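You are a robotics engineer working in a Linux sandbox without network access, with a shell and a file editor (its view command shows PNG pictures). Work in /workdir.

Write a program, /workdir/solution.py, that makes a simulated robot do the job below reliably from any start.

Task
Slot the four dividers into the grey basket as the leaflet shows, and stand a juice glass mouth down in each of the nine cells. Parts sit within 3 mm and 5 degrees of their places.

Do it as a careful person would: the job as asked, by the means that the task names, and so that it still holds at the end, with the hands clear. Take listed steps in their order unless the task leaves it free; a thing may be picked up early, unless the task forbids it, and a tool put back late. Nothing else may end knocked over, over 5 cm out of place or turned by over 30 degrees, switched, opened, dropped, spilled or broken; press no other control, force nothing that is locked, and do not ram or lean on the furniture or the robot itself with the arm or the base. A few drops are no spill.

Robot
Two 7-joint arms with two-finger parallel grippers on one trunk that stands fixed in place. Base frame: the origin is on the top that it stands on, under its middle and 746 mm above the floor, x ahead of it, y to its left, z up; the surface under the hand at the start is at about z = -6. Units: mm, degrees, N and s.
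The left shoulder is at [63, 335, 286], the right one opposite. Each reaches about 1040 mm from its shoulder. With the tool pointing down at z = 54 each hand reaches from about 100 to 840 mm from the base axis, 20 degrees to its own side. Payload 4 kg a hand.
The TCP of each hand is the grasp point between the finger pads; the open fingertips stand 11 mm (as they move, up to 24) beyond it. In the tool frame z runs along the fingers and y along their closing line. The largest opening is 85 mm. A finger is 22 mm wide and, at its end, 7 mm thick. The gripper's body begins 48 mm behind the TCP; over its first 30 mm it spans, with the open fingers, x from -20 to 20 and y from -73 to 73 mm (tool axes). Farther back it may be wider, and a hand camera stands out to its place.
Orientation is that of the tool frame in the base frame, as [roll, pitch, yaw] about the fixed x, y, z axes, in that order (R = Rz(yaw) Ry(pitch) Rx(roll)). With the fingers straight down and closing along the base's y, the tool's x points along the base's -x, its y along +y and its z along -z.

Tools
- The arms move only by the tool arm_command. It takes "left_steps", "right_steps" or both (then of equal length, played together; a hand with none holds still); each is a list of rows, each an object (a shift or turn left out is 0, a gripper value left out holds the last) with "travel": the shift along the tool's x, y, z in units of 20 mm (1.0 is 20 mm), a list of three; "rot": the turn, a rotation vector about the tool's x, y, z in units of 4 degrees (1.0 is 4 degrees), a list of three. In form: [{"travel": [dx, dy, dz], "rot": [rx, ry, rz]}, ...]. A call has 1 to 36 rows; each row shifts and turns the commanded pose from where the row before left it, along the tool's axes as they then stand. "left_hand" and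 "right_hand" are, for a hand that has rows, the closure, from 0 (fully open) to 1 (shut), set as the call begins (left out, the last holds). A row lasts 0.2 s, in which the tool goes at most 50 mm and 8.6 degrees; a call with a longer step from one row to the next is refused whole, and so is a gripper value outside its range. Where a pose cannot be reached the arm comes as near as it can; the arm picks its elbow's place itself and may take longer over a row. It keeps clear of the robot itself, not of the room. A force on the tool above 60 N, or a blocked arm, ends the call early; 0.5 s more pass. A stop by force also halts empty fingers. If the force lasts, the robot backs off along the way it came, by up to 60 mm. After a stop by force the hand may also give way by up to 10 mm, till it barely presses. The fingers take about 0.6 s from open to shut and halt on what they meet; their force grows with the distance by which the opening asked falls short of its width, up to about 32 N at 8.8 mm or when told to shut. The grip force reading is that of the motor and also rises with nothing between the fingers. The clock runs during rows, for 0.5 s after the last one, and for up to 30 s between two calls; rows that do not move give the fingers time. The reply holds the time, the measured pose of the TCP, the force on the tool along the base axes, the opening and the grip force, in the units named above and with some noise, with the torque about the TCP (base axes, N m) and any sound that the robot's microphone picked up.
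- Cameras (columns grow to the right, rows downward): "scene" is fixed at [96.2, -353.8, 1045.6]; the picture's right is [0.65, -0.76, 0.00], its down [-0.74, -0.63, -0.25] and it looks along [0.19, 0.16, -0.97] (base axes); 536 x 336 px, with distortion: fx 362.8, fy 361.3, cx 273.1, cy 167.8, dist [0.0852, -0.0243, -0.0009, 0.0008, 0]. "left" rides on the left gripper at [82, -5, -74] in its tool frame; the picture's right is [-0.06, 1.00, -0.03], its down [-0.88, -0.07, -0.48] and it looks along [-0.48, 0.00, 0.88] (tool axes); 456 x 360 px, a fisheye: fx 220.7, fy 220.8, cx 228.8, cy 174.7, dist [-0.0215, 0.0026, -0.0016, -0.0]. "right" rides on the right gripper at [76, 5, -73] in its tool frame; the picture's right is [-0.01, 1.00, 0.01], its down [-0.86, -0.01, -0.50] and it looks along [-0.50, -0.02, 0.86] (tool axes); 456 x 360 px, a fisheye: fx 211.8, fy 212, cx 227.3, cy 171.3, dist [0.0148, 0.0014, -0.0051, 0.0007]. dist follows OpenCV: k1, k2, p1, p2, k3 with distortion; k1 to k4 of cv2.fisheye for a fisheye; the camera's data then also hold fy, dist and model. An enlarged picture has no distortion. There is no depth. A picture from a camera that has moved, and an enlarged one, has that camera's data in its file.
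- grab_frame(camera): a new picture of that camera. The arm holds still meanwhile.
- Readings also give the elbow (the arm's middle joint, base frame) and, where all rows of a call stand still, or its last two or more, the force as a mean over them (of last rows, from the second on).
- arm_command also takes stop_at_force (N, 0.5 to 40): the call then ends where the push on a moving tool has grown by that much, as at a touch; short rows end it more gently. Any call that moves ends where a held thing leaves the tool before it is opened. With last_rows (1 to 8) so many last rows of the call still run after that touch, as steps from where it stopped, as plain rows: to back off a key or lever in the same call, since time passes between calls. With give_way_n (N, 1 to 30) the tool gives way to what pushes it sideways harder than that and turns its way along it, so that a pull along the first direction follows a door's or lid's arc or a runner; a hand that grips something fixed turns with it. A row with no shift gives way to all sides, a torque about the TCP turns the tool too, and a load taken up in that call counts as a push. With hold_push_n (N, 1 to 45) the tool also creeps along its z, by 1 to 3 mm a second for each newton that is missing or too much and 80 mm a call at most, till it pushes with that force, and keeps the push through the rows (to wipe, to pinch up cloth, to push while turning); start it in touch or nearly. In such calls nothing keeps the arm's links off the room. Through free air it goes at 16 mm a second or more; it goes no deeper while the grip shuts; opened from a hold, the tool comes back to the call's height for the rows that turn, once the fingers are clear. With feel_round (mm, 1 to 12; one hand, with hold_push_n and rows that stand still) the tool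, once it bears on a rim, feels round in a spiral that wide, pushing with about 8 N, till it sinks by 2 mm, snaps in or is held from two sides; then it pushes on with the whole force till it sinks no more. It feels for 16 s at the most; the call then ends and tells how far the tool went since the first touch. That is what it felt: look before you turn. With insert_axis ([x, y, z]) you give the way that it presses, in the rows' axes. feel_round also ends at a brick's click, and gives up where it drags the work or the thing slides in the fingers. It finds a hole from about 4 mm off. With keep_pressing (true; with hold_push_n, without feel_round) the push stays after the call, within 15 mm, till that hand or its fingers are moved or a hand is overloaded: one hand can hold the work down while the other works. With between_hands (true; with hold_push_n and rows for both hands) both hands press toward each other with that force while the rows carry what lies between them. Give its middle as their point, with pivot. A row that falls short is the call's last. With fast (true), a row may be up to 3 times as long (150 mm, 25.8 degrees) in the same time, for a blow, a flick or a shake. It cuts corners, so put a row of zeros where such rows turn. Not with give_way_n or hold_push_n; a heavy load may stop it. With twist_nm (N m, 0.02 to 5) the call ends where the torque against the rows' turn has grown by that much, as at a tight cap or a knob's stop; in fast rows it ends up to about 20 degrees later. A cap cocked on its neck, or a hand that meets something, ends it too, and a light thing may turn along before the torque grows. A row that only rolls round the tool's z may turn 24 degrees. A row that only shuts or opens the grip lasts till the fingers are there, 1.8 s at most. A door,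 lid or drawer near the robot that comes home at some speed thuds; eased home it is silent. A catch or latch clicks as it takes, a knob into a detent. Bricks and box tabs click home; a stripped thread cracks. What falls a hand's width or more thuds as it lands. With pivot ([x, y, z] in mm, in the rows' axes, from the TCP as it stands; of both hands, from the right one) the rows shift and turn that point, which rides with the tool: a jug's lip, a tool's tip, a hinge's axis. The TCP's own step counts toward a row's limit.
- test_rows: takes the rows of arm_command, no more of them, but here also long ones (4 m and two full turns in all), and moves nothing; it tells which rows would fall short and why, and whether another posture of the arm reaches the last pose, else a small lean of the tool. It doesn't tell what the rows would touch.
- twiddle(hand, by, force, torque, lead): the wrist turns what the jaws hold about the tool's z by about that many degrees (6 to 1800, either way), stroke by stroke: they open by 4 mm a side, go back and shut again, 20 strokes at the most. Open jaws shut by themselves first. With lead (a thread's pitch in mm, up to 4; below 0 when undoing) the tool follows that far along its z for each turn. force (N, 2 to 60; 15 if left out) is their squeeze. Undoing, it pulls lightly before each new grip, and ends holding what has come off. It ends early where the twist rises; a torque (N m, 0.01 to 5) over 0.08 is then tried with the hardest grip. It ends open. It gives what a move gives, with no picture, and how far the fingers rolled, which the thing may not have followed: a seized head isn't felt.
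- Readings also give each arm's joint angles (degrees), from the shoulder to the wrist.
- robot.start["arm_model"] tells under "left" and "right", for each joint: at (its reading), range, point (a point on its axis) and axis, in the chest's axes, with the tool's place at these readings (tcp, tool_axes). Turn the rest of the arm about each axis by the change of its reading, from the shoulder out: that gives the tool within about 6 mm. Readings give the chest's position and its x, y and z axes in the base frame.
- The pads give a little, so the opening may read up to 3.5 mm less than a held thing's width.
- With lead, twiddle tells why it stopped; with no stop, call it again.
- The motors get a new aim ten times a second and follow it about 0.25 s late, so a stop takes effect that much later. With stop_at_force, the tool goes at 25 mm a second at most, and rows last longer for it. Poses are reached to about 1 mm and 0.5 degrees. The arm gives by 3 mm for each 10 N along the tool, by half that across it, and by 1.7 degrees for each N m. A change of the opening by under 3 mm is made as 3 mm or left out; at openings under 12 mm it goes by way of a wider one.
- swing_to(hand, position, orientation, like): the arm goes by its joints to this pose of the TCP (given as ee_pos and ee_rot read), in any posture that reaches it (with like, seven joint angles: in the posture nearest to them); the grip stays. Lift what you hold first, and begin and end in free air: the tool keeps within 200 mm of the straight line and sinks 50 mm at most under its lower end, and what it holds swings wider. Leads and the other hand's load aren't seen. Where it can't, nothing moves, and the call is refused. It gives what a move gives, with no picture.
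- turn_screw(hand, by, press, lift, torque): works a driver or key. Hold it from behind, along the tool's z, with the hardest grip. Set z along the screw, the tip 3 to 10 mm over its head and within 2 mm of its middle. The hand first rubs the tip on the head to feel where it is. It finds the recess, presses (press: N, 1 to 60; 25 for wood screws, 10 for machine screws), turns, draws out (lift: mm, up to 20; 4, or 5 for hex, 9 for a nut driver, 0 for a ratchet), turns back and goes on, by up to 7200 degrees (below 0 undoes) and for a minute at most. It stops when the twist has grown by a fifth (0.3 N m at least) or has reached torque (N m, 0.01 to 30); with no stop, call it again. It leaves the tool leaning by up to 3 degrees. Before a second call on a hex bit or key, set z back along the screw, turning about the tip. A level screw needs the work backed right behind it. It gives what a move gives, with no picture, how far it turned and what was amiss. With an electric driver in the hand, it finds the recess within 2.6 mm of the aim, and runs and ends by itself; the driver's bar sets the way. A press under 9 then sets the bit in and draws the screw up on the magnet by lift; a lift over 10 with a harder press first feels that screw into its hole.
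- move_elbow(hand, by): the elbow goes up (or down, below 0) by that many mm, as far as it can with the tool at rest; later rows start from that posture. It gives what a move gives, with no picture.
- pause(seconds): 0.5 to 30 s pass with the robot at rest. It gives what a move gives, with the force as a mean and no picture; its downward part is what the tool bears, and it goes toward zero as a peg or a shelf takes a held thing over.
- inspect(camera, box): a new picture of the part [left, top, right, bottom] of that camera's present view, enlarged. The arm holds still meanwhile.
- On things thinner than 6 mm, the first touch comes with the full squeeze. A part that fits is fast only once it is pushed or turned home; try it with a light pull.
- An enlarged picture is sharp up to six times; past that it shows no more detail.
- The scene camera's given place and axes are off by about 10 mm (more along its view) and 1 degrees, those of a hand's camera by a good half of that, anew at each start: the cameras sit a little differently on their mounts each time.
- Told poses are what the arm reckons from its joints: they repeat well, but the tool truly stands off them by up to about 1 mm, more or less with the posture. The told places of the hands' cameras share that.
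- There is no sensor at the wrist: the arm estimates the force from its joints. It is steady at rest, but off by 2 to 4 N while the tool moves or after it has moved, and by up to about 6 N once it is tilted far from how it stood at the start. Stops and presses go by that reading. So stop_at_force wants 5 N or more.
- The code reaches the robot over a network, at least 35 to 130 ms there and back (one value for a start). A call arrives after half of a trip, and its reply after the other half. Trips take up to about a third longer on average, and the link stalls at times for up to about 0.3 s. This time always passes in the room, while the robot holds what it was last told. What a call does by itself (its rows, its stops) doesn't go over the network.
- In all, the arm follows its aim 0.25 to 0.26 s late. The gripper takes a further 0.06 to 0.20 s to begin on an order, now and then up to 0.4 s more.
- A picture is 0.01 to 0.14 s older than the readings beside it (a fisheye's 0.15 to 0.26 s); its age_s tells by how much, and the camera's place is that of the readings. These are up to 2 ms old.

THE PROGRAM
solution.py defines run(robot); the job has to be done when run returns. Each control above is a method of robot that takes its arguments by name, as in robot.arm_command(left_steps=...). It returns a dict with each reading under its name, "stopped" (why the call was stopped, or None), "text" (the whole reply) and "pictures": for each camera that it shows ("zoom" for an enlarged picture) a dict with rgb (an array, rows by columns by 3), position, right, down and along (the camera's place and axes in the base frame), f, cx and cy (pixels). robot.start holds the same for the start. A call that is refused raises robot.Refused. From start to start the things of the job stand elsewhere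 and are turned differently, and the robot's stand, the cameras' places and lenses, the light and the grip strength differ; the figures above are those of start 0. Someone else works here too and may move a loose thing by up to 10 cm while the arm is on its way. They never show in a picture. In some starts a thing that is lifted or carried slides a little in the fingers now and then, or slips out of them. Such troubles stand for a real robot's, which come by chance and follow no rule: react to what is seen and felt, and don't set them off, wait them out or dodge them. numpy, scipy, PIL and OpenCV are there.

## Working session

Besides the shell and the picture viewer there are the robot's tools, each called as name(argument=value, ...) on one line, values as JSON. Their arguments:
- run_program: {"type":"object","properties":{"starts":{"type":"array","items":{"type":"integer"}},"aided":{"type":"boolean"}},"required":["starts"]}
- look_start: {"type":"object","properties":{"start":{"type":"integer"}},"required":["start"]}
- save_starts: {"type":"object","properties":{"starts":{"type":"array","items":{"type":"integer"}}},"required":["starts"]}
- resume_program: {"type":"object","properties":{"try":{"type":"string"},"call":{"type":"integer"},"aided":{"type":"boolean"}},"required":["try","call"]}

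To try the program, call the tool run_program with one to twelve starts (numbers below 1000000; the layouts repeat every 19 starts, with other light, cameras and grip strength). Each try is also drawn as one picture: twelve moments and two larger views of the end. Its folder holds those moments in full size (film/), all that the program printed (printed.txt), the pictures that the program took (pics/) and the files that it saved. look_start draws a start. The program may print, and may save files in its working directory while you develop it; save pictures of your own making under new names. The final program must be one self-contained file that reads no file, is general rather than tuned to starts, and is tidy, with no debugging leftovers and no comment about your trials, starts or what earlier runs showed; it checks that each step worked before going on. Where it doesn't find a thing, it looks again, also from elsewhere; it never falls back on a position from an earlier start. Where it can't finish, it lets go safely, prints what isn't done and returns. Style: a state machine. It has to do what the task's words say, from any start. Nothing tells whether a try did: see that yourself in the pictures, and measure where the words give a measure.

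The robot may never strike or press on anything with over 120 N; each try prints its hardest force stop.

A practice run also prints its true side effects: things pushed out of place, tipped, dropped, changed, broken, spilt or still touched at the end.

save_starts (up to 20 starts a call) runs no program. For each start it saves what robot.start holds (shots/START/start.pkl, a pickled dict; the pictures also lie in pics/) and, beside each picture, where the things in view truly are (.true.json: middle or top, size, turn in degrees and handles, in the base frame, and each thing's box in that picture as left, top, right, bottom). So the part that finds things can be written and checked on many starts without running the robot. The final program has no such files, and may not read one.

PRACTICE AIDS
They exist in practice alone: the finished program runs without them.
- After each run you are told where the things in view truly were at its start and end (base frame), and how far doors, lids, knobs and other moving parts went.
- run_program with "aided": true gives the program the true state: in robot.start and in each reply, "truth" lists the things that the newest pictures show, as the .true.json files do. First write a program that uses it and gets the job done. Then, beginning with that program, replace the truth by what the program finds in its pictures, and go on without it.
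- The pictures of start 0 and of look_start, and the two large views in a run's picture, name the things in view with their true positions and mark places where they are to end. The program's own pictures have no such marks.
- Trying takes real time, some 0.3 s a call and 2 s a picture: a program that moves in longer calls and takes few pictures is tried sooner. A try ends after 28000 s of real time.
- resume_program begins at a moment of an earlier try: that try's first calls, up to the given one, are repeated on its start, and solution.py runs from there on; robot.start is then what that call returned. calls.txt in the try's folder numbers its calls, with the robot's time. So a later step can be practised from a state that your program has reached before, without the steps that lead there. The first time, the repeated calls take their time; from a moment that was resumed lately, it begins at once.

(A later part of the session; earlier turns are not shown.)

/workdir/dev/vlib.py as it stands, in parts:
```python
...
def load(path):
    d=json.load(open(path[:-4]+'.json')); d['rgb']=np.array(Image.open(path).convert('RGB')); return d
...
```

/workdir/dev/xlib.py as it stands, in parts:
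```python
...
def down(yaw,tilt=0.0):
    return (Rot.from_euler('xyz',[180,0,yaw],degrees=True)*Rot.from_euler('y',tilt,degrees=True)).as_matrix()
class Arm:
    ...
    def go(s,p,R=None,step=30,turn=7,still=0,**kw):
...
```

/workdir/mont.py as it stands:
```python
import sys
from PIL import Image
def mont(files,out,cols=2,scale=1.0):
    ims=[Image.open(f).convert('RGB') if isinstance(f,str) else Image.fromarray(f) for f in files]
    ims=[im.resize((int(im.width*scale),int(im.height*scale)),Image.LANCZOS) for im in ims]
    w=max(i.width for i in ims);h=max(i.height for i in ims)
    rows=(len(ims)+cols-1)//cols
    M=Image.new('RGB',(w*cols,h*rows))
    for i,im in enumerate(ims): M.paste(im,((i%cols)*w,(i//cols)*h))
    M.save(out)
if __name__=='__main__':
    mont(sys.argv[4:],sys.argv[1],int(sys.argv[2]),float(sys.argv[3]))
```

```bash
cd /workdir; ls runs/005_start3; for s in 3 17; do echo == $s; sed -e "s/; the commanded pose is now the measured one//g" -e "s/'stopped in row.*//" -e "s/'head pan[^]]*]'//" runs/005_start$s/printed.txt | sed -E 's/\] \[-?[0-9.]+, -?[0-9.]+, -?[0-9.]+\] w/] w/' | cut -c1-250 | tr -s ' ' | grep -v "340. 520. 300" | head -75; done
```

```text
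calls.txt
film
film.png
log.pkl
pics
printed.txt
solution.py
== 3
right go [ 340. -240. 360. 180. 0.] err [-0.6 0. 0.1] [ 0.1 0.1 -0.1] F [-1. 0.1 1.3] w 85.2 None t 2.4 []
left go STOP [340. 240. 360. 180. 0.] err [ 86.6 -174.5 -117.9] [ 0.3 0.7 -0.3] F [ 0.6 -0.1 0.9] w 85.2 stopped in row 5 (left hand): the arm was blocked (forearm on something outside) t 3.9 ['the left forearm leant on something, up to 42 N', '
[40.5, 23.2, 7.1, 89.6, -3.2, 68.2, 147.6] [190.1, 226.0, 672.1]
left go STOP [340. 240. 360. 180. 0.] err [ 77.5 -164.8 -116.3] [ 0.8 1.7 -0.7] F [1. 0.5 1.1] w 85.2 stopped in row 4 (left hand): the arm was blocked t 5.1 ['the left forearm leant on something, up to 21 N', 'stops so far: 2', 
[39.9, 22.2, 6.9, 90.8, -3.0, 69.0, 148.4] [185.8, 231.8, 674.9]
right go [ 340. -520. 300. 130. 0.] err [-0.7 -0.8 -1. ] [ 0.1 0.1 -0.1] F [ 0.4 -0.9 0.8] w 85.2 None t 8.2 ['the left forearm leant on something, up to 9 N', 'stops so far: 2']
left go [409. -45. 170. 180. 0.] err [ 0.7 -0.7 -1.1] [-0. 0. -0.1] F [ 0.8 -0.6 0.2] w 85.2 None t 10.6 ['the left forearm leant on something, up to 10 N', 'stops so far: 2']
left go [426. -32.3 127.5 190. 35. ] err [ 0.5 0. -0.5] [-0.1 0.1 -0.2] F [0.8 0.2 1.9] w 85.2 None t 12.9 ['stops so far: 2']
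left go [354. 10. 120. 270. 0.] err [ 0.3 -0.4 0. ] [-0.1 0.1 -0.1] F [ 1.3 -0.2 1.3] w 85.2 None t 16.4 ['stops so far: 2']
left go [299. -45. 140. 360. 0.] err [ 0.6 -0.4 -0.2] [-0.2 -0.1 -0.1] F [ 1.6 0.3 -0.1] w 85.2 None t 20.0 ['stops so far: 2']
left go [341.3 27. 107.5 280. 35. ] err [ 0.3 -0.4 0.4] [-0.1 -0.3 0.1] F [-0.7 0.9 1.6] w 85.2 None t 24.1 ['stops so far: 2']
left go [325.8 314.4 226.1 285. 20. ] err [-0.5 -0.3 -0. ] [-0.1 -0. 0.1] F [0.4 1.2 0.4] w 85.2 None t 27.6 ['stops so far: 2']
left go [405.8 214.4 226.1 285. 20. ] err [-0. 0.1 -0.2] [-0.1 -0. 0.1] F [-0.3 0.9 -0.3] w 85.2 None t 30.0 ['stops so far: 2']
choice 9.080000000000002 left [356.9 207.7 45.5 272. 10. ] [384. -45.4 47.5 266. 10. ] 0
left go [356.9 207.7 105.5 272. 10. ] err [-0.1 -0.2 0.7] [ 0. -0.1 0.1] F [0.5 0.9 0.9] w 21.9 None t 33.4 ['stops so far: 2']
left go [356.9 207.7 73.5 272. 10. ] err [-0.1 -0.4 0.3] [ 0. -0.1 0.1] F [0.7 0.1 0.2] w 21.9 None t 34.4 ['stops so far: 2']
left go [356.9 207.7 45.5 272. 10. ] err [ 0.6 -0.2 -0. ] [ 0. -0.1 0.1] F [ 0.6 -0.4 1.1] w 21.9 None t 36.2 ['stops so far: 2']
left grip 0 force 33.2 [356.9 207.7 45.5 272. 10. ] err [ 0.6 -0.2 0.1] [ 0. -0.1 0.1] F [ 0.8 -0.8 1.4] w 2.7 None t 37.4 ['stops so far: 2']
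 INHAND gripped divider [ 1.5 0.4 -26.6] 0.0 0 [-4.0, 42.0]
left go [356.9 207.7 70.5 272. 10. ] err [1.1 0. 0.2] [ 0. -0.1 0.1] F [ 0.9 0.6 -0.4] w 2.7 None t 38.8 ['stops so far: 2']
left go [384. -45.4 104.9 266. 10. ] err [1. 0.1 0.8] [ 0.1 -0.2 0. ] F [ 0.5 -0.2 0.6] w 2.7 None t 42.8 ['stops so far: 2']
 INHAND held divider [ 0.7 0. -26.7] 0.0 0 [56.0, 102.0]
left insert STOP [384. -45.4 43.5 266. 10. ] err [ 0.5 -1.3 47.7] [-0.3 -0.6 -0.1] F [ 0.1 -0.6 0.4] w 2.7 stopped in row 8 (left hand): the force on the tool changed by as much as was asked; the commanded pose now lies on the row's line, as far
[19.8, 42.4, -38.9, 100.9, 29.5, 39.3, 23.0] [327.1, 241.0, 599.0]
left go STOP [384.5 -46.7 91.2 265.8 10.3] err [-3.6 -1.6 2.4] [ 0.4 -0.1 -0.8] F [ 2.4 0.7 -0.5] w 2.7 stopped in row 4 (left hand): the arm was blocked (upper arm on something outside) t 46.8 ['the left upper arm leant on something, up to 67 N'
[20.1, 42.4, -39.1, 100.3, 28.9, 40.4, 23.9] [326.2, 239.7, 598.8]
left grip 18 force 0.0 [380.9 -48.3 93.6 265. 9.9] err [-0.2 0. -0.6] [-0.2 -0.1 0. ] F [-0.3 0.3 -0.2] w 18.0 None t 48.7 ['the left upper arm leant on something, up to 51 N', 'hardest press of base, trunk or arm so far: 61 N', 'stops so far
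left go [380.9 -48.3 163.6 265. 9.9] err [ 1.2 0.9 -0.6] [ 0.1 -0. 0.1] F [0.8 0.6 0.5] w 18.0 None t 51.1 ['the left upper arm leant on something, up to 9 N', 'hardest press of base, trunk or arm so far: 61 N', 'stops so far: 3']
 PLACED [ 21.1 -14.9 -20. ] {'name': 'long divider', 'centre': [405.0, -62.0, 24.0], 'size': [178.0, 3.0, 45.0], 'yaw': 86.0, 'tilt': 90, 'foot_top_z': [-2.0, 50.0]}
choice 17.560000000000002 left [275.9 221.3 45.5 448. 10. ] [324. -44.6 47.5 446. 10. ] 0
left go [275.9 221.3 105.5 448. 10. ] err [ 0.4 0.6 -0.2] [0. 0.1 0.1] F [ 0.4 -0.2 1.1] w 21.9 None t 57.9 ['hardest press of base, trunk or arm so far: 61 N', 'stops so far: 3']
left go [275.9 221.3 73.5 448. 10. ] err [ 0.4 0.7 -0.7] [0.1 0.1 0.1] F [ 0.3 -0.3 0. ] w 21.9 None t 58.9 ['hardest press of base, trunk or arm so far: 61 N', 'stops so far: 3']
left go [275.9 221.3 45.5 448. 10. ] err [-0.4 1. -0. ] [0. 0.1 0.1] F [ 0.5 -0.3 0.7] w 21.9 None t 60.6 ['hardest press of base, trunk or arm so far: 61 N', 'stops so far: 3']
left grip 0 force 33.0 [275.9 221.3 45.5 448. 10. ] err [-0.1 1.1 -0. ] [0. 0.1 0.1] F [ 0.4 -0.2 0.7] w 2.7 None t 62.0 ['hardest press of base, trunk or arm so far: 61 N', 'stops so far: 3']
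 INHAND gripped divider [ 0.6 -0.2 -26.5] 0.0 0 [-4.0, 42.0]
left go [275.9 221.3 70.5 448. 10. ] err [0.9 0.4 0.5] [0. 0.1 0.1] F [ 2.3 0.9 -0.7] w 2.7 None t 63.4 ['hardest press of base, trunk or arm so far: 61 N', 'stops so far: 3']
left go [324. -44.6 104.9 446. 10. ] err [ 0.9 0.8 -0.3] [0.1 0.2 0.2] F [0.4 0.2 0.4] w 2.7 None t 67.6 ['hardest press of base, trunk or arm so far: 61 N', 'stops so far: 3']
 INHAND held divider [ 0.8 -0. -26.6] 0.0 0 [55.0, 101.0]
left insert STOP [324. -44.6 43.5 446. 10. ] err [0.8 1. 4. ] [0.1 0.2 0.1] F [-0.4 -0.7 1.2] w 2.7 stopped in row 16 (left hand): the force on the tool changed by as much as was asked; the commanded pose now lies on the row's line, as far alon
[60.1, 44.2, 2.7, 94.3, 5.0, 50.0, -147.6] [210.9, 78.2, 586.9]
left go [324.8 -43.6 47.5 446.1 10.1] err [-0.1 -0.2 0. ] [0. 0.2 0. ] F [-0.3 -0.6 1.1] w 2.7 None t 73.1 ['hardest press of base, trunk or arm so far: 61 N', 'stops so far: 3']
left grip 18 force 0.1 [324.8 -43.6 47.5 446.1 10.1] err [ 0.5 -0.4 0. ] [0. 0.2 0. ] F [ 0.8 -1.4 0.8] w 18.0 None t 74.3 ['hardest press of base, trunk or arm so far: 61 N', 'stops so far: 3']
left go [324.8 -43.6 117.5 446.1 10.1] err [ 0.5 -0.1 0.1] [0. 0.2 0. ] F [0.4 0.3 0.6] w 18.0 None t 76.5 ['hardest press of base, trunk or arm so far: 61 N', 'stops so far: 3']
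 PLACED [ 0.9 -0.1 -23. ] {'name': 'long divider', 'centre': [325.0, -43.0, 21.0], 'size': [178.0, 3.0, 45.0], 'yaw': 86.0, 'tilt': 0, 'foot_top_z': [-2.0, 44.0]}
choice 15.44 left [474.1 218.7 45.5 268. 10. ] [350.2 -74.8 47.5 356. 10. ] 0
left go [474.1 218.7 105.5 268. 10. ] err [-0.1 0.4 -0.1] [-0.1 -0.1 0.3] F [ 1.6 0.5 -0.8] w 21.9 None t 83.0 ['hardest press of base, trunk or arm so far: 61 N', 'stops so far: 3']
left go [474.1 218.7 73.5 268. 10. ] err [1.3 3.1 2.6] [ 0.1 -0.5 0.7] F [0.8 0.6 0.4] w 21.9 None t 84.1 ['the left upper arm leant on something, up to 31 N', 'hardest press of base, trunk or arm so far: 61 N', 'stops so far: 3']
left go STOP [474.1 218.7 45.5 268. 10. ] err [-0.6 0.8 45.4] [ 0.2 -0. 0.2] F [ 1.6 -0.1 -0.1] w 21.9 stopped in row 4 (left hand): the arm was blocked (upper arm on something outside) t 87.6 ['the left upper arm leant on something, up to 144 
[-24.2, 42.9, -49.3, 108.3, 32.7, 42.7, 51.6] [314.8, 453.2, 597.0]
left grip 0 force 30.1 [473.5 219.5 90.9 268.2 9.8] err [-0.1 0.4 -0.2] [-0. -0.1 0. ] F [ 2.2 -0.6 0.6] w 0.0 None t 89.0 ['hardest press of base, trunk or arm so far: 144 N', 'stops so far: 4']
 INHAND gripped divider [ 2.9 0.7 -71.7] -0.19999999999998863 0 [-4.0, 42.0]
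left go [474.1 218.7 70.5 268. 10. ] err [2.6 2.3 5.3] [ 0.1 -0.9 0.5] F [ 0.8 -0.5 0.2] w 0.0 None t 90.4 ['the left upper arm leant on something, up to 48 N', 'hardest press of base, trunk or arm so far: 144 N', 'stops so far: 4']
left go STOP [350.2 -74.8 104.9 356. 10. ] err [124.5 292.7 -22.5] [ 0.2 -0.1 -88.1] F [0.7 0.3 0.9] w 0.0 stopped in row 1 (left hand): the arm was blocked (upper arm on something outside) t 92.6 ['the left upper arm leant on something, up to 72
[-23.4, 43.6, -48.2, 108.6, 33.5, 41.4, 51.2] [320.0, 451.0, 593.9]
left go [350.2 -74.8 104.9 356. 10. ] err [-1.2 0.5 0.1] [ 0.1 -0. -0.4] F [ 0. -0.6 0.3] w 0.0 None t 98.5 ['the left upper arm leant on something, up to 5 N', 'hardest press of base, trunk or arm so far: 144 N', 'stops so far: 5']
 INHAND held divider [ 38.4 296.7 -86. ] -88.0 0 [-4.0, 42.0]
left insert [351.2 -74.8 43.5 356. 10. ] err [-1.2 0.1 -0. ] [ 0.1 0.1 -0.4] F [-0.4 0.3 0.1] w 0.0 None t 102.3 ['hardest press of base, trunk or arm so far: 144 N', 'stops so far: 5']
left go [351.2 -74.8 43.5 356. 10. ] err [-0.8 0.1 0.7] [ 0.1 -0. -0.4] F [-0.4 0.3 0.2] w 0.0 None t 103.5 ['hardest press of base, trunk or arm so far: 144 N', 'stops so far: 5']
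left grip 18 force 0.1 [351.2 -74.8 43.5 356. 10. ] err [-0.8 0.1 0.6] [ 0.1 -0. -0.4] F [-0.4 0.3 0.2] w 18.0 None t 104.9 ['hardest press of base, trunk or arm so far: 144 N', 'stops so far: 5']
left go [351.2 -74.8 113.5 356. 10. ] err [-1.3 0.1 0.2] [ 0.1 -0. -0.4] F [ 0.6 0.4 -1.6] w 18.0 None t 107.0 ['hardest press of base, trunk or arm so far: 144 N', 'stops so far: 5']
 PLACED [ 56.1 293.9 -25. ] {'name': 'cross divider', 'centre': [408.0, 219.0, 19.0], 'size': [178.0, 3.0, 45.0], 'yaw': 88.0, 'tilt': 0, 'foot_top_z': [-4.0, 42.0]}
choice 15.44 left [408.1 220.7 45.5 268. 10. ] [355.4 -15. 47.5 356. 10. ] 0
left go [408.1 220.7 105.5 268. 10. ] err [-0.6 -0.2 0.4] [-0.1 0.1 -0.1] F [0.5 0.6 0.5] w 21.9 None t 111.4 ['hardest press of base, trunk or arm so far: 144 N', 'stops so far: 5']
left go [408.1 220.7 73.5 268. 10. ] err [-0.7 -0.2 -0.2] [-0.2 0.1 -0.1] F [ 1.2 0.8 -0.1] w 21.9 None t 112.5 ['hardest press of base, trunk or arm so far: 144 N', 'stops so far: 5']
left go [408.1 220.7 45.5 268. 10. ] err [-0.6 0.1 0.2] [-0.2 0.1 -0.1] F [0.7 0.7 0.4] w 21.9 None t 114.2 ['hardest press of base, trunk or arm so far: 144 N', 'stops so far: 5']
left grip 0 force 32.9 [408.1 220.7 45.5 268. 10. ] err [-0.5 0.1 0.2] [-0.2 0. -0. ] F [1.7 0.3 0.1] w 2.7 None t 115.6 ['hardest press of base, trunk or arm so far: 144 N', 'stops so far: 5']
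 INHAND gripped divider [ 1.8 -0.5 -26.7] 0.0 0 [-4.0, 42.0]
left go [408.1 220.7 70.5 268. 10. ] err [-0.4 0.3 0.5] [-0.1 0.1 -0.1] F [ 1. 0.1 -0.4] w 2.7 None t 117.0 ['hardest press of base, trunk or arm so far: 144 N', 'stops so far: 5']
left go [355.4 -15. 104.9 356. 10. ] err [-1.6 -0.3 0.6] [ 0.1 -0. -0.3] F [-0.5 1.1 0.2] w 2.7 None t 121.4 ['hardest press of base, trunk or arm so far: 144 N', 'stops so far: 5']
 INHAND held divider [ 2.2 0.5 -26.5] 0.0 0 [56.0, 102.0]
left insert STOP [355.4 -15. 43.5 356. 10. ] err [-1.5 0. 18.7] [ 0.2 -0.3 -0.2] F [-1.2 0.9 3.3] w 2.7 stopped in row 14 (left hand): the force on the tool changed by as much as was asked; the commanded pose now lies on the row's line, as fa
[50.2, 35.7, -6.7, 110.9, 25.0, 29.6, -72.7] [221.0, 145.0, 628.0]
left go [353.9 -15. 62.2 355.8 10.3] err [0.3 0.2 0.4] [-0.2 0.4 0.1] F [-0.5 1.3 2.4] w 2.7 None t 126.2 ['hardest press of base, trunk or arm so far: 144 N', 'stops so far: 5']
left grip 18 force 0.0 [353.9 -15. 62.2 355.8 10.3] err [ 0. 0.1 -0.4] [-0.2 0.4 0.1] F [-0.6 0.8 0.4] w 18.0 None t 127.4 ['hardest press of base, trunk or arm so far: 144 N', 'stops so far: 5']
left go [353.9 -15. 132.2 355.8 10.3] err [ 0.7 0. -0.2] [-0.2 0.4 0.1] F [ 0.9 -1. 0.1] w 18.0 None t 129.5 ['hardest press of base, trunk or arm so far: 144 N', 'stops so far: 5']
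== 17
left go [340. 240. 360. 180. 0.] err [-0.3 0.9 0. ] [0. 0. 0.] F [-0.5 0.1 -0.2] w 85.3 None t 2.2 []
right go STOP [ 340. -240. 360. 180. 0.] err [ -4.2 55.9 -91.7] [0.1 0.5 0.6] F [ 2.4 -1.2 1.6] w 85.3 stopped in row 5 (right hand): the arm was blocked (forearm on something outside) t 3.7 ['the right forearm leant on something, up to 22 N',
[-5.8, 5.6, -36.0, 109.4, 3.2, 66.4, 149.3] [97.1, -340.0, 705.0]
right go STOP [ 340. -240. 360. 180. 0.] err [ -5.4 54.7 -91.2] [-0. 0.6 0.8] F [1.5 0.2 0.4] w 85.3 stopped in row 3 (right hand): the arm was blocked (forearm on something outside) t 4.7 ['the right forearm leant on something, up to 15 N',
[-5.9, 5.5, -35.9, 109.4, 3.2, 66.7, 149.6] [96.1, -339.8, 705.0]
right go [389. -70. 178. 180. 0.] err [-0.4 0.2 -0.2] [0.2 0.1 0.1] F [ 1.5 -1.3 1.8] w 85.3 None t 10.4 [, 'stops so far: 2']
right go STOP [406. -82.7 135.5 170. 35. ] err [-10. 9.7 33.8] [ -3. -24.9 6.6] F [ 1.4 1.8 -0.2] w 85.3 stopped in row 3 (right hand): the arm was blocked (upper arm on something outside) t 11.7 ['the right upper arm leant on something, u
[10.8, 34.1, -34.6, 94.3, 12.9, 64.5, 128.6] [289.8, -293.0, 636.0]
right go STOP [406. -82.7 135.5 170. 35. ] err [-12.8 11.6 35.3] [ -2.8 -24.5 7. ] F [ 0.6 -1.2 0.3] w 85.3 stopped in row 3 (right hand): the arm was blocked (upper arm on something outside) t 13.6 ['the right upper arm leant on something, u
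[14.2, 32.8, -29.3, 94.3, 9.1, 64.4, 132.2] [280.0, -281.1, 640.8]
right go [ 334. -125. 128. 90. 0.] err [ 0.2 0. -0.1] [ 0.3 -0.3 -0. ] F [-2.1 0.4 1.5] w 85.3 None t 17.4 [, 'hardest press of base, trunk or arm so far: 46 N', 'stops so far: 4']
right go [279. -70. 148. 0. 0.] err [-0.2 0.3 0.5] [ 0. -0.1 -0. ] F [0.8 0. 0.7] w 85.3 None t 21.1 [, 'hardest press of base, trunk or arm so far: 46 N', 'stops so far: 4']
right go [ 321.3 -142. 115.5 80. 35. ] err [-10.2 19.6 10.1] [ -9. 3.6 -21.5] F [-0.6 0.4 2.4] w 85.3 None t 24.4 ['right hand out of reach, approached as far as the arm can: row 9 (row 9: joint 4 at its end (1 is at the shoulder); shor
right go [ 235.1 -375.4 229.1 75. 20. ] err [-78.8 87.9 50.4] [ -9. 3.5 -21.7] F [1. 1. 1.6] w 85.3 None t 29.2 [, 'hardest press of base, trunk or arm so far: 46 N', 'stops so far: 4']
right go [ 315.1 -475.4 229.1 75. 20. ] err [-120.9 65.9 64.3] [ -9.2 3.6 -21.7] F [ 0.7 0.2 -0.2] w 85.3 None t 34.3 [, 'hardest press of base, trunk or arm so far: 46 N', 'stops so far: 4']
choice 11.469999999999999 right [ 405.2 -381.5 53.5 61. 10. ] [366.5 -77.4 55.5 80. 10. ] 0
right go [ 405.2 -381.5 113.5 61. 10. ] err [-103.8 7.5 47.5] [ -9.2 3.7 -21.7] F [-0.5 0.7 1.9] w 22.4 None t 38.2 [, 'hardest press of base, trunk or arm so far: 46 N', 'stops so far: 4']
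right go [ 405.2 -381.5 81.5 61. 10. ] err [-107.4 3.3 47.4] [ -9.3 3.8 -21.6] F [-0.1 -1.2 1.3] w 22.4 None t 39.3 [, 'hardest press of base, trunk or arm so far: 46 N', 'stops so far: 4']
right go [ 405.2 -381.5 53.5 61. 10. ] err [-109.5 -0.3 48. ] [ -9.3 3.8 -21.7] F [0.8 0.7 1.9] w 22.4 None t 41.1 [, 'hardest press of base, trunk or arm so far: 46 N', 'stops so far: 4']
right grip 0 force 35.1 [ 405.2 -381.5 53.5 61. 10. ] err [-109.5 -0.3 47.9] [ -9.3 3.8 -21.7] F [0.6 0.7 1.9] w 0.0 None t 42.3 [, 'hardest press of base, trunk or arm so far: 46 N', 'stops so far: 4']
 INHAND gripped divider [ 14. -36. -76.4] 31.0 0 [0.0, 50.0]
right go [ 405.2 -381.5 78.5 61. 10. ] err [-107. 3.2 47.5] [ -9.3 3.8 -21.7] F [-0.3 -1.8 -1.1] w 0.0 None t 43.8 [, 'hardest press of base, trunk or arm so far: 46 N', 'stops so far: 4']
right go [366.5 -77.4 117.9 80. 10. ] err [ 9.7 -2.4 -2.5] [ -8.9 3.7 -21.7] F [-0.7 -0.2 1.1] w 0.0 None t 48.0 [, 'hardest press of base, trunk or arm so far: 46 N', 'stops so far: 4']
 INHAND held divider [-290.5 -81.5 -90.4] -19.0 0 [0.0, 50.0]
right insert [366.5 -77.4 51.5 80. 10. ] err [ 3.7 -12.2 -0.8] [ -9. 3.9 -21.7] F [ 0. -0.3 2.5] w 0.0 None t 52.0 [, 'hardest press of base, trunk or arm so far: 46 N', 'stops so far: 4']
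right go [366.5 -77.4 51.5 80. 10. ] err [ 3.8 -12. -0.3] [ -8.9 3.7 -21.7] F [ 0.3 -0.2 2.4] w 0.0 None t 53.2 [, 'hardest press of base, trunk or arm so far: 46 N', 'stops so far: 4']
right grip 18 force 0.1 [366.5 -77.4 51.5 80. 10. ] err [ 3.8 -12.1 -0.4] [ -8.9 3.7 -21.7] F [ 0.1 -0.1 2.3] w 18.0 None t 54.6 [, 'hardest press of base, trunk or arm so far: 46 N', 'stops so far: 4']
right go [366.5 -77.4 121.5 80. 10. ] err [ 9.5 -2.2 -1.7] [ -8.9 3.7 -21.7] F [0.1 0.7 0.3] w 18.0 None t 56.8 [, 'hardest press of base, trunk or arm so far: 46 N', 'stops so far: 4']
 PLACED [ 39.2 -304.2 -27. ] {'name': 'long divider', 'centre': [406.0, -380.0, 25.0], 'size': [198.0, 3.0, 50.0], 'yaw': 61.0, 'tilt': 0, 'foot_top_z': [0.0, 50.0]}
 test right [ 334.1 -388.7 186. 92. 10. ] right hand would fall short: row 5 (row 5: joint 4 at its end (1 is at the shoulder); short by 20.0 mm and 0.0 degrees; another posture of the arm rea
 test right [ 334.1 -390.2 186. 92. 20. ] right hand would fall short: row 5 (row 5: joint 4 at its end (1 is at the shoulder); short by 23.0 mm and 0.0 degrees; another posture of the arm rea
choice 17.36 right [ 334. -387. 52. 92. 0.] [301.2 -64.2 54. 80. 0. ] 2
right go [ 334. -387. 112. 92. 0.] err [-101.1 34.1 51. ] [ -9.1 3.4 -21.6] F [-0.5 -0.6 0.8] w 22.1 None t 61.2 [, 'hardest press of base, trunk or arm so far: 46 N', 'stops so far: 4']
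right go [ 334. -387. 80. 92. 0.] err [-104.5 29.9 51.6] [ -9.1 3.5 -21.6] F [0.3 0.9 2.2] w 22.1 None t 62.3 [, 'hardest press of base, trunk or arm so far: 46 N', 'stops so far: 4']
right go [ 334. -387. 52. 92. 0.] err [-105.4 25.8 53. ] [ -9.2 4.1 -21.7] F [-0.4 0.4 1.3] w 22.1 None t 66.1 [, 'hardest press of base, trunk or arm so far: 46 N', 'stops so far: 4']
right grip 0 force 35.2 [ 334. -387. 52. 92. 0.] err [-104.9 25.9 52.9] [ -9.2 4.1 -21.7] F [ 0.1 0.8 -0.5] w 0.0 None t 67.6 [, 'hardest press of base, trunk or arm so far: 46 N', 'stops so far: 4']
 INHAND gripped divider [ -29.5 -103.9 -79.9] 0.0 0 [0.0, 50.0]
right go [ 334. -387. 77. 92. 0.] err [-105. 30.1 51.4] [ -9.2 3.6 -21.7] F [ 0.1 -1.1 1.4] w 0.0 None t 69.1 [, 'hardest press of base, trunk or arm so far: 46 N', 'stops so far: 4']
right go [301.2 -64.2 116.4 80. 0. ] err [19.3 20.3 -2. ] [ -9. 3.7 -21.8] F [-0.7 1.9 2.3] w 0.0 None t 73.3 [, 'hardest press of base, trunk or arm so far: 46 N', 'stops so far: 4']
 INHAND held divider [-335.5 -72.9 -89.4] 12.0 0 [0.0, 50.0]
right insert [301.2 -64.2 50. 80. 0. ] err [12.6 10.9 -0.7] [ -9. 3.7 -21.8] F [0.8 1.6 0.7] w 0.0 None t 77.4 [, 'hardest press of base, trunk or arm so far: 46 N', 'stops so far: 4']
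right go [301.2 -64.2 50. 80. 0. ] err [12.8 10.8 -0.7] [ -9. 3.7 -21.8] F [0.6 1.8 0.9] w 0.0 None t 78.6 [, 'hardest press of base, trunk or arm so far: 46 N', 'stops so far: 4']
right grip 18 force 0.0 [301.2 -64.2 50. 80. 0. ] err [12.8 10.8 -0.7] [ -9. 3.7 -21.8] F [0.6 1.8 0.8] w 18.0 None t 79.7 [, 'hardest press of base, trunk or arm so far: 46 N', 'stops so far: 4']
right go [301.2 -64.2 120. 80. 0. ] err [19. 20.6 -1.7] [ -9. 3.7 -21.8] F [-0.2 -0.1 -0.5] w 18.0 None t 81.9 [, 'hardest press of base, trunk or arm so far: 46 N', 'stops so far: 4']
 PLACED [ 32.8 -322.8 -27. ] {'name': 'long divider', 'centre': [334.0, -387.0, 25.0], 'size': [198.0, 3.0, 50.0], 'yaw': 92.0, 'tilt': 0, 'foot_top_z': [0.0, 50.0]}
 test right [ 251.9 -374.4 186. 101. 30. ] right hand would fall short: row 4, 5, 6 (row 4: the arm would meet the robot's body; short by 31.0 mm and 4.0 degrees; another posture of the arm rea
 test right [ 251.9 -374.4 186. 101. 30. ] right hand would fall short: row 4, 5, 6, 10, 11 (row 4: the arm would meet the robot's body; short by 31.0 mm and 4.0 degrees; another posture of the
 test right [ 252. -375.3 186. 101. 40. ] right hand would fall short: row 4, 5, 6 (row 4: the arm would meet the robot's body; short by 38.0 mm and 5.0 degrees; another posture of the arm rea
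 test right [ 252.1 -375.7 186. 101. 48. ] right hand would fall short: row 4, 5, 6 (row 4: joint 4 at its end (1 is at the shoulder); short by 92.0 mm and 16.0 degrees; another posture of the 
 test right [ 252. -375.3 186. 101. 40. ] right hand would fall short: row 4, 5, 6, 7, 8, 9, 10, 11 (row 4: the arm would meet the robot's body; short by 38.0 mm and 5.0 degrees; another postu
 test right [ 251.6 -373.1 186. 101. 20. ] right hand would fall short: row 4, 5, 6 (row 4: the arm would meet the robot's body; short by 23.0 mm and 2.0 degrees; another posture of the arm rea
 test right [ 252.1 -375.7 186. 101. 48. ] right hand would fall short: row 4, 5, 6, 7, 8, 9, 10, 11 (row 4: joint 4 at its end (1 is at the shoulder); short by 92.0 mm and 16.0 degrees; anothe
 test right [ 251.6 -373.1 186. 101. 20. ] right hand would fall short: row 4, 5, 6, 11 (row 4: the arm would meet the robot's body; short by 23.0 mm and 2.0 degrees; another posture of the arm
right go [ 340. -520. 300. 130. 0.] err [-132.8 69.4 70.8] [ -8.8 3.6 -21.8] F [0. 0.3 0.7] w 18.0 None t 87.3 [, 'hardest press of base, trunk or arm so far: 46 N', 'stops so far: 4']
left go [389. -70. 178. 180. 0.] err [ 19.1 -2.9 -20.4] [2.2 0.4 1.8] F [-1.9 0.6 -0.9] w 85.3 None t 92.8 [, 'hardest press of base, trunk or arm so far: 46 N', 'stops so far: 4']
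left go [406. -57.3 135.5 190. 35. ] err [ 18.2 -0.6 -19.6] [1.9 0.7 1.5] F [-1.8 0.2 -0.3] w 85.3 None t 95.2 [, 'hardest press of base, trunk or arm so far: 46 N', 'stops so far: 4']
left go STOP [334. -15. 128. 270. 0.] err [ 72.3 -33.1 -17.2] [-22.5 15.6 -56.6] F [-1.8 -0.6 -0.2] w 85.3 stopped in row 5 (left hand): the arm was blocked (upper arm on something outside) t 96.8 ['the left upper arm leant on something, up to 58 
[29.1, 48.0, -9.0, 77.8, -17.7, 68.3, 120.4] [335.0, 183.0, 568.0]
left go STOP [334. -15. 128. 270. 0.] err [ 71.3 -34.5 -19.6] [-22.7 15.1 -56.9] F [-0.6 0.4 -0.7] w 85.3 stopped in row 2 (left hand): the arm was blocked (upper arm on something outside) t 97.7 ['the left upper arm leant on something, up to 65 
[29.1, 48.0, -9.1, 78.4, -17.8, 67.3, 120.8] [335.0, 183.0, 568.0]
left go STOP [279. -70. 148. 360. 0.] err [126.1 19.3 -40.4] [ -34.2 -7.2 -144.7] F [ 0.3 -1. 0.8] w 85.3 stopped in row 2 (left hand): the arm was blocked (upper arm on something outside) t 98.8 ['the left upper arm leant on something, up to 
[29.1, 48.0, -9.3, 78.5, -17.9, 67.0, 121.0] [335.0, 183.0, 568.0]
left go STOP [289. -68.5 144.8 348.3 2.1] err [114.9 17.3 -39.1] [ -30.6 -3.3 -133.9] F [ 0.5 0.3 -0.4] w 85.3 stopped in row 2 (left hand): the arm was blocked (upper arm on something outside) t 99.7 ['the left upper arm leant on something, u
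[29.1, 47.9, -9.4, 79.0, -18.0, 66.3, 121.1] [335.0, 183.0, 568.0]
left go STOP [321.3 2. 115.5 280. 35. ] err [ 81. -54.9 -11.2] [ 9.1 -2.4 -68.4] F [-0.4 -0.9 -0.6] w 85.3 stopped in row 2 (left hand): the arm was blocked (upper arm on something outside) t 100.8 ['the left upper arm leant on something, up 
[29.1, 47.9, -9.5, 79.4, -18.2, 65.7, 121.2] [335.0, 183.0, 568.0]
left go STOP [321.3 2. 115.5 280. 35. ] err [ 79. -57.1 -12.4] [ 8.8 -3. -68.8] F [-0.1 -0.1 0.4] w 85.3 stopped in row 2 (left hand): the arm was blocked (upper arm on something outside) t 101.7 ['the left upper arm leant on something, up 
[29.1, 47.9, -9.9, 79.8, -18.3, 65.2, 121.7] [335.0, 183.0, 569.0]
 test left [ 250.7 -368.4 186. 281. 10. ] left hand would fall short: row 4, 5, 6 (row 4: the arm would meet the other arm; short by 6.0 mm and 1.0 degrees; another posture of the arm reaches 
choice 54.57 left [ 250.4 -366.9 54.3 281. 20. ] [ 325.1 -102.2 56.3 350. 20. ] 9
left go STOP [ 250.4 -366.9 114.3 281. 20. ] err [147.3 309.8 -11.7] [ -6.1 3.4 -70. ] F [-1.1 -0.2 -0.1] w 22.4 stopped in row 2 (left hand): the arm was blocked (upper arm on something outside) t 102.9 ['the left upper arm leant on something
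[29.1, 47.9, -10.2, 80.1, -18.4, 64.6, 122.0] [335.0, 183.0, 569.0]
left go STOP [ 250.4 -366.9 114.3 281. 20. ] err [144.8 307.8 -13.4] [ -6.2 3.3 -69.9] F [-0.6 -0.2 0.2] w 21.8 stopped in row 3 (left hand): the arm was blocked (upper arm on something outside) t 103.9 ['the left upper arm leant on something
[29.1, 47.9, -10.5, 80.7, -18.5, 63.9, 121.9] [335.0, 183.0, 569.0]
left go STOP [ 250.4 -366.9 82.3 281. 20. ] err [139.7 303.1 18.2] [ -6.3 2.8 -70.2] F [-1.5 -0.6 -0.2] w 21.8 stopped in row 3 (left hand): the arm was blocked (upper arm on something outside) t 105.0 ['the left upper arm leant on something
```

View /workdir/runs/005_start17/film.png

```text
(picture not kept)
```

```bash
cd /workdir; cat > dev/e3.py <<'E'
def run(robot):
    L=Arm(robot,'left');R=Arm(robot,'right');L.verbose=R.verbose=False
    L.go([380,200,150],down(200))
    R.go([330,-480,150],down(180))
    o=Rot.from_euler('x',110,degrees=True).as_matrix()@down(180)
    R.go([330,-250,400],o,still=2)
    robot.grab_frame(camera='right')
    o=Rot.from_euler('z',30,degrees=True).as_matrix()@o
    R.go([250,-230,300],o,still=2)
    robot.grab_frame(camera='right')
E
cat dev/xlib.py dev/e3.py > solution.py; grep -h "STOP" -A1 runs/005_start3/printed.txt | grep -v "^--" | paste - - | sed -E 's/^(left|right).*blocked \(([a-z ]+) on.*\] \[([^]]*)\]$/\1 \2 \3/' | awk '{print $1,$2,int($(NF-2)/10)*10,int($(NF-1)/10)*10,int($NF/10)*10}' | sort | uniq -c
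python3 - <<'E'
import pickle
for s in range(20):
    d=pickle.load(open(f'shots/{s}/start.pkl','rb'))
    print(s,d['left_elbow'],d['right_elbow'],d.get('head pan, tilt'))
E
```

```text
      1 left forearm 190 220 670
      1 left go 0 230 670
      1 left go 0 460 680
      2 left go 0 480 670
      1 left hand 20 480 670
      1 left insert 0 140 620
      1 left insert 0 240 590
      1 left insert 0 70 580
      1 left upper 0 460 670
     16 left upper 0 480 670
     13 left upper 10 480 670
     30 left upper 20 480 670
      2 left upper 30 480 670
      1 left upper 310 450 590
      1 left upper 320 230 590
      1 left upper 320 450 590
      1 right insert 0 -340 460
      1 right insert 0 -350 500
      1 right insert 0 -400 520
0 [223.9, 233.9, 661.1] [35.0, -475.1, 679.9] None
1 [175.1, 294.9, 689.1] [171.0, -511.0, 649.2] None
2 [258.9, 238.0, 645.0] [52.1, -369.0, 704.9] None
3 [223.8, 185.1, 645.0] [88.0, -584.1, 619.9] None
4 [251.9, 277.9, 657.0] [220.0, -540.1, 612.9] None
5 [183.1, 211.1, 669.8] [33.1, -468.9, 682.0] [-9.5, 62.0]
6 [213.1, 196.1, 654.0] [119.2, -557.2, 634.9] [-10.7, 60.0]
7 [192.8, 207.0, 666.1] [95.0, -572.0, 628.1] None
8 [190.0, 224.1, 672.1] [130.8, -568.0, 626.0] None
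9 [180.1, 216.0, 672.9] [45.1, -465.0, 684.0] [-4.6, 61.7]
10 [183.0, 253.0, 681.1] [151.1, -540.9, 639.0] None
11 [253.9, 256.0, 652.1] [192.9, -581.0, 596.1] None
12 [164.1, 252.0, 686.0] [137.1, -546.9, 637.9] None
13 [69.9, 176.1, 677.2] [150.9, -278.0, 693.0] [3.8, 58.0]
14 [161.1, 501.9, 657.0] [170.0, -261.9, 686.0] None
15 [146.0, 291.1, 696.2] [55.9, -337.1, 707.1] [-5.2, 58.9]
16 [37.0, 353.0, 705.0] [250.9, -272.9, 656.1] None
17 [59.9, 336.1, 706.9] [145.1, -335.9, 698.0] [-12.3, 62.8]
18 [163.0, 190.9, 668.9] [199.9, -271.1, 678.0] None
19 [195.0, 214.9, 667.9] [48.9, -410.2, 699.1] None
```

run_program(starts=[3,17,1,0])

```text
start 3: the program ran to its end; ended at 10 s after 6 calls; force stops 0; side effects: pressed on wally- with the arm or base; picture: runs/006_start3/film.png
truly, at the start (base frame, mm): glass basket middle [354.0, -45.0, 18.0], turned -94.0 degrees; long divider middle [276.0, 223.0, 19.0], turned 88.0 degrees; long divider middle [357.0, 206.0, 19.0], turned 92.0 degrees; cross divider middle [408.0, 219.0, 19.0], turned 88.0 degrees; cross divider middle [474.0, 217.0, 19.0], turned 88.0 degrees; juice glass middle [453.0, -284.0, 35.0], turned -109.0 degrees; juice glass middle [479.0, -372.0, 35.0], turned -131.0 degrees; juice glass middle [490.0, -454.0, 35.0], turned -42.0 degrees; juice glass middle [388.0, -269.0, 35.0], turned -71.0 degrees; juice glass middle [396.0, -353.0, 35.0], turned 91.0 degrees; juice glass middle [425.0, -429.0, 35.0], turned 80.0 degrees; juice glass middle [275.0, -274.0, 35.0], turned -4.0 degrees; juice glass middle [294.0, -352.0, 35.0], turned 44.0 degrees; juice glass middle [298.0, -476.0, 35.0], turned 134.0 degrees; glass basket leaflet middle [668.0, -105.0, 123.0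], turned -83.0 degrees; divider tray middle [375.0, 220.0, 2.0], turned -92.0 degrees
truly, at the end (base frame, mm): glass basket middle [354.0, -45.0, 18.0], turned -94.0 degrees; long divider middle [276.0, 223.0, 19.0], turned 88.0 degrees; long divider middle [357.0, 206.0, 19.0], turned 92.0 degrees; cross divider middle [408.0, 219.0, 19.0], turned 88.0 degrees; cross divider middle [474.0, 217.0, 19.0], turned 88.0 degrees; juice glass middle [453.0, -284.0, 35.0], turned -109.0 degrees; juice glass middle [479.0, -372.0, 35.0], turned -131.0 degrees; juice glass middle [490.0, -454.0, 35.0], turned -42.0 degrees; juice glass middle [388.0, -269.0, 35.0], turned -71.0 degrees; juice glass middle [396.0, -353.0, 35.0], turned 91.0 degrees; juice glass middle [425.0, -429.0, 35.0], turned 80.0 degrees; juice glass middle [275.0, -274.0, 35.0], turned -4.0 degrees; juice glass middle [294.0, -352.0, 35.0], turned 44.0 degrees; juice glass middle [298.0, -476.0, 35.0], turned 134.0 degrees; divider tray middle [375.0, 220.0, 2.0], turned -92.0 degrees; draining tray middle [395.0, -364.0, -1.0], turned -83.0 degrees
right go [ 330. -480.  150.] err [-1.3  2.   4.3] [ 0.2  0.5 -0. ] F [-1.  -2.3  4.4] [0.28, -0.05, 0.12] w 85.2 stopped in row 7 (right hand): the arm was blocked (upper arm on something outside); the commanded pose is now the measured one t 5.2 []
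[93.4, -54.9, 81.4, 125.8, 56.0, 76.6, 142.4] [90.9, -670.0, 533.2]
right go [ 330. -250.  400.] err [   2.6 -214.9 -233.4] [-107.     -0.96    0.85] F [ 0.7 -0.3  1.2] [0.09, 0.01, 0.05] w 85.2 stopped in row 2 (right hand): the arm was blocked (upper arm on something outside); the commanded pose is now the measured one t 7.2 []
[92.8, -54.0, 80.1, 124.1, 52.1, 76.0, 145.6] [86.9, -666.0, 538.0]
right go [ 250. -230.  300.] err [  77.1 -220.5 -124.1] [-98.19 -27.52 -18.98] F [-0.6 -0.9  0.7] [0.19, -0.14, 0.04] w 85.2 stopped in row 3 (right hand): the arm was blocked (upper arm on something outside); the commanded pose is now the measured one t 9.4 []
[91.1, -54.2, 80.2, 121.9, 46.2, 75.7, 151.4] [77.2, -668.0, 537.0]

start 17: the program ran to its end; ended at 9 s after 6 calls; force stops 0; side effects: none; picture: runs/006_start17/film.png
truly, at the start (base frame, mm): glass basket middle [334.0, -70.0, 24.0], turned -100.0 degrees; long divider middle [406.0, -380.0, 25.0], turned 61.0 degrees; long divider middle [334.0, -387.0, 25.0], turned 92.0 degrees; cross divider middle [251.0, -370.0, 25.0], turned 101.0 degrees; cross divider middle [161.0, -372.0, 25.0], turned -99.0 degrees; juice glass middle [428.0, 274.0, 42.0], turned 2.0 degrees; juice glass middle [411.0, 209.0, 42.0], turned 89.0 degrees; juice glass middle [423.0, 114.0, 42.0], turned 153.0 degrees; juice glass middle [336.0, 300.0, 42.0], turned -160.0 degrees; juice glass middle [340.0, 198.0, 42.0], turned -115.0 degrees; juice glass middle [327.0, 129.0, 42.0], turned -43.0 degrees; juice glass middle [233.0, 316.0, 42.0], turned 30.0 degrees; juice glass middle [232.0, 219.0, 42.0], turned 87.0 degrees; juice glass middle [248.0, 102.0, 42.0], turned -56.0 degrees; draining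 tray middle [329.0, 203.0, 2.0], turned -93.0 degrees; glass basket leaflet middle [615.0, -50.0, 122.0], turned -98.0 degrees
truly, at the end (base frame, mm): glass basket middle [334.0, -70.0, 24.0], turned -100.0 degrees; long divider middle [406.0, -380.0, 25.0], turned 61.0 degrees; long divider middle [334.0, -387.0, 25.0], turned 92.0 degrees; cross divider middle [251.0, -370.0, 25.0], turned 101.0 degrees; cross divider middle [161.0, -372.0, 25.0], turned -99.0 degrees; juice glass middle [428.0, 274.0, 42.0], turned 2.0 degrees; juice glass middle [411.0, 209.0, 42.0], turned 89.0 degrees; juice glass middle [423.0, 114.0, 42.0], turned 153.0 degrees; juice glass middle [336.0, 300.0, 42.0], turned -160.0 degrees; juice glass middle [340.0, 198.0, 42.0], turned -115.0 degrees; juice glass middle [327.0, 129.0, 42.0], turned -43.0 degrees; juice glass middle [233.0, 316.0, 42.0], turned 30.0 degrees; juice glass middle [232.0, 219.0, 42.0], turned 87.0 degrees; juice glass middle [248.0, 102.0, 42.0], turned -56.0 degrees; draining tray middle [329.0, 203.0, 2.0], turned -93.0 degrees; divider tray middle [297.0, -383.0, 6.0], turned 84.0 degrees
right go [ 330. -250.  400.] err [  -0.5 -166.  -177.4] [-79.7    0.21  -0.25] F [ 1.2  0.2 -1.6] [0.13, 0.2, -0.04] w 85.3 stopped in row 6 (right hand): the arm was blocked (upper arm on something outside); the commanded pose is now the measured one t 6.7 []
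[-92.8, 51.3, -90.6, 111.4, 22.1, 71.6, 173.7] [32.0, -652.9, 554.0]
right go [ 250. -230.  300.] err [  77.  -173.2  -72.9] [-77.71 -20.46 -24.54] F [ 1.  -2.1  0.5] [0.19, 0.01, 0.09] w 85.3 stopped in row 2 (right hand): the arm was blocked (upper arm on something outside); the commanded pose is now the measured one t 8.8 []
[-92.2, 50.7, -91.8, 112.3, 21.4, 71.4, 172.0] [36.2, -650.9, 556.8]

start 1: the program ran to its end; ended at 6 s after 6 calls; force stops 0; side effects: pressed on wally- with the arm or base; picture: runs/006_start1/film.png
truly, at the start (base frame, mm): glass basket middle [374.0, 24.0, 24.0], turned -84.0 degrees; long divider middle [228.0, 317.0, 25.0], turned 81.0 degrees; long divider middle [316.0, 317.0, 25.0], turned 103.0 degrees; cross divider middle [369.0, 326.0, 25.0], turned 99.0 degrees; cross divider middle [438.0, 338.0, 25.0], turned 99.0 degrees; juice glass middle [472.0, -190.0, 41.0], turned -81.0 degrees; juice glass middle [507.0, -265.0, 41.0], turned 40.0 degrees; juice glass middle [505.0, -346.0, 41.0], turned -7.0 degrees; juice glass middle [397.0, -176.0, 41.0], turned 68.0 degrees; juice glass middle [395.0, -240.0, 41.0], turned -119.0 degrees; juice glass middle [383.0, -351.0, 41.0], turned 6.0 degrees; juice glass middle [327.0, -170.0, 41.0], turned 97.0 degrees; juice glass middle [325.0, -261.0, 41.0], turned -120.0 degrees; juice glass middle [313.0, -346.0, 41.0], turned 163.0 degrees; glass basket leaflet middle [629.0, 100.0, 125.0], turned -83.0 degrees; divider tray middle [334.0, 321.0, 7.0], turned -81.0 degrees
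truly, at the end (base frame, mm): glass basket middle [374.0, 24.0, 24.0], turned -84.0 degrees; long divider middle [228.0, 317.0, 25.0], turned 81.0 degrees; long divider middle [316.0, 317.0, 25.0], turned 103.0 degrees; cross divider middle [369.0, 326.0, 25.0], turned 99.0 degrees; cross divider middle [438.0, 338.0, 25.0], turned 99.0 degrees; juice glass middle [472.0, -190.0, 41.0], turned -81.0 degrees; juice glass middle [507.0, -265.0, 41.0], turned 40.0 degrees; juice glass middle [505.0, -346.0, 41.0], turned -7.0 degrees; juice glass middle [397.0, -176.0, 41.0], turned 68.0 degrees; juice glass middle [395.0, -240.0, 41.0], turned -119.0 degrees; juice glass middle [383.0, -351.0, 41.0], turned 6.0 degrees; juice glass middle [327.0, -170.0, 41.0], turned 97.0 degrees; juice glass middle [325.0, -261.0, 41.0], turned -120.0 degrees; juice glass middle [313.0, -346.0, 41.0], turned 163.0 degrees; divider tray middle [334.0, 321.0, 7.0], turned -81.0 degrees; glass basket leaflet middle [629.0, 100.0, 125.0], turned -83.0 degrees
right go [ 330. -480.  150.] err [ 28.1 138.6 117.4] [-0.3  0.1  0.5] F [ 0.9 -1.1 -2.3] [0.0, 0.32, -0.06] w 85.3 stopped in row 5 (right hand): the arm was blocked (upper arm on something outside); the commanded pose is now the measured one t 3.9 []
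[106.6, -35.7, 73.7, 114.2, 34.9, 79.6, 136.9] [137.9, -558.1, 630.9]
right go [ 330. -250.  400.] err [  26.1  -85.2 -125. ] [-106.49   -1.46    0.37] F [ 0.6  2.1 -1.3] [-0.34, 0.26, 0.03] w 85.3 stopped in row 3 (right hand): the arm was blocked (upper arm on something outside); the commanded pose is now the measured one t 4.8 []
[104.3, -37.8, 70.7, 113.7, 33.4, 79.7, 138.0] [132.1, -573.1, 622.1]
right go [ 250. -230.  300.] err [ 106.  -103.6  -22.2] [-103.    -29.22  -20.38] F [ 1.8  1.4 -1.6] [-0.12, 0.43, 0.12] w 85.3 stopped in row 2 (right hand): the arm was blocked (upper arm on something outside); the commanded pose is now the measured one t 5.7 []
[104.2, -37.8, 70.4, 113.3, 33.1, 80.0, 138.2] [130.8, -573.0, 621.9]

start 0: the program ran to its end; ended at 11 s after 6 calls; force stops 0; side effects: none; picture: runs/006_start0/film.png
truly, at the start (base frame, mm): glass basket middle [272.0, -268.0, 20.0], turned -99.0 degrees; long divider middle [219.0, -513.0, 21.0], turned 101.0 degrees; long divider middle [287.0, -518.0, 21.0], turned 103.0 degrees; cross divider middle [355.0, -523.0, 21.0], turned 85.0 degrees; cross divider middle [423.0, -529.0, 21.0], turned 86.0 degrees; juice glass middle [477.0, 162.0, 37.0], turned -80.0 degrees; juice glass middle [449.0, 71.0, 37.0], turned -132.0 degrees; juice glass middle [474.0, 8.0, 37.0], turned 46.0 degrees; juice glass middle [403.0, 152.0, 37.0], turned 144.0 degrees; juice glass middle [382.0, 74.0, 37.0], turned 167.0 degrees; juice glass middle [399.0, -4.0, 37.0], turned -142.0 degrees; juice glass middle [322.0, 140.0, 37.0], turned -59.0 degrees; juice glass middle [292.0, 77.0, 37.0], turned -32.0 degrees; juice glass middle [312.0, 0.0, 37.0], turned -147.0 degrees; draining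 tray middle [388.0, 68.0, 0.0], turned -89.0 degrees; divider tray middle [321.0, -521.0, 3.0], turned -94.0 degrees
truly, at the end (base frame, mm): glass basket middle [272.0, -268.0, 20.0], turned -99.0 degrees; long divider middle [219.0, -513.0, 21.0], turned 101.0 degrees; long divider middle [287.0, -518.0, 21.0], turned 103.0 degrees; cross divider middle [355.0, -523.0, 21.0], turned 85.0 degrees; cross divider middle [423.0, -529.0, 21.0], turned 86.0 degrees; juice glass middle [477.0, 162.0, 37.0], turned -80.0 degrees; juice glass middle [449.0, 71.0, 37.0], turned -132.0 degrees; juice glass middle [474.0, 8.0, 37.0], turned 46.0 degrees; juice glass middle [403.0, 152.0, 37.0], turned 144.0 degrees; juice glass middle [382.0, 74.0, 37.0], turned 167.0 degrees; juice glass middle [399.0, -4.0, 37.0], turned -142.0 degrees; juice glass middle [322.0, 140.0, 37.0], turned -59.0 degrees; juice glass middle [292.0, 77.0, 37.0], turned -32.0 degrees; juice glass middle [312.0, 0.0, 37.0], turned -147.0 degrees; draining tray middle [388.0, 68.0, 0.0], turned -89.0 degrees; divider tray middle [321.0, -521.0, 3.0], turned -94.0 degrees
```

```bash
cd /workdir; python3 - <<'E'
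import glob,numpy as np
from PIL import Image
from mont import mont
fs=[f for s in (3,17,1,0) for f in sorted(glob.glob(f'runs/006_start{s}/pics/*_right.png'))[1:]]
mont([np.rot90(np.array(Image.open(f).convert('RGB'))).copy() for f in fs],'v.png',4,1.2)
E
```

```text
(no output)
```

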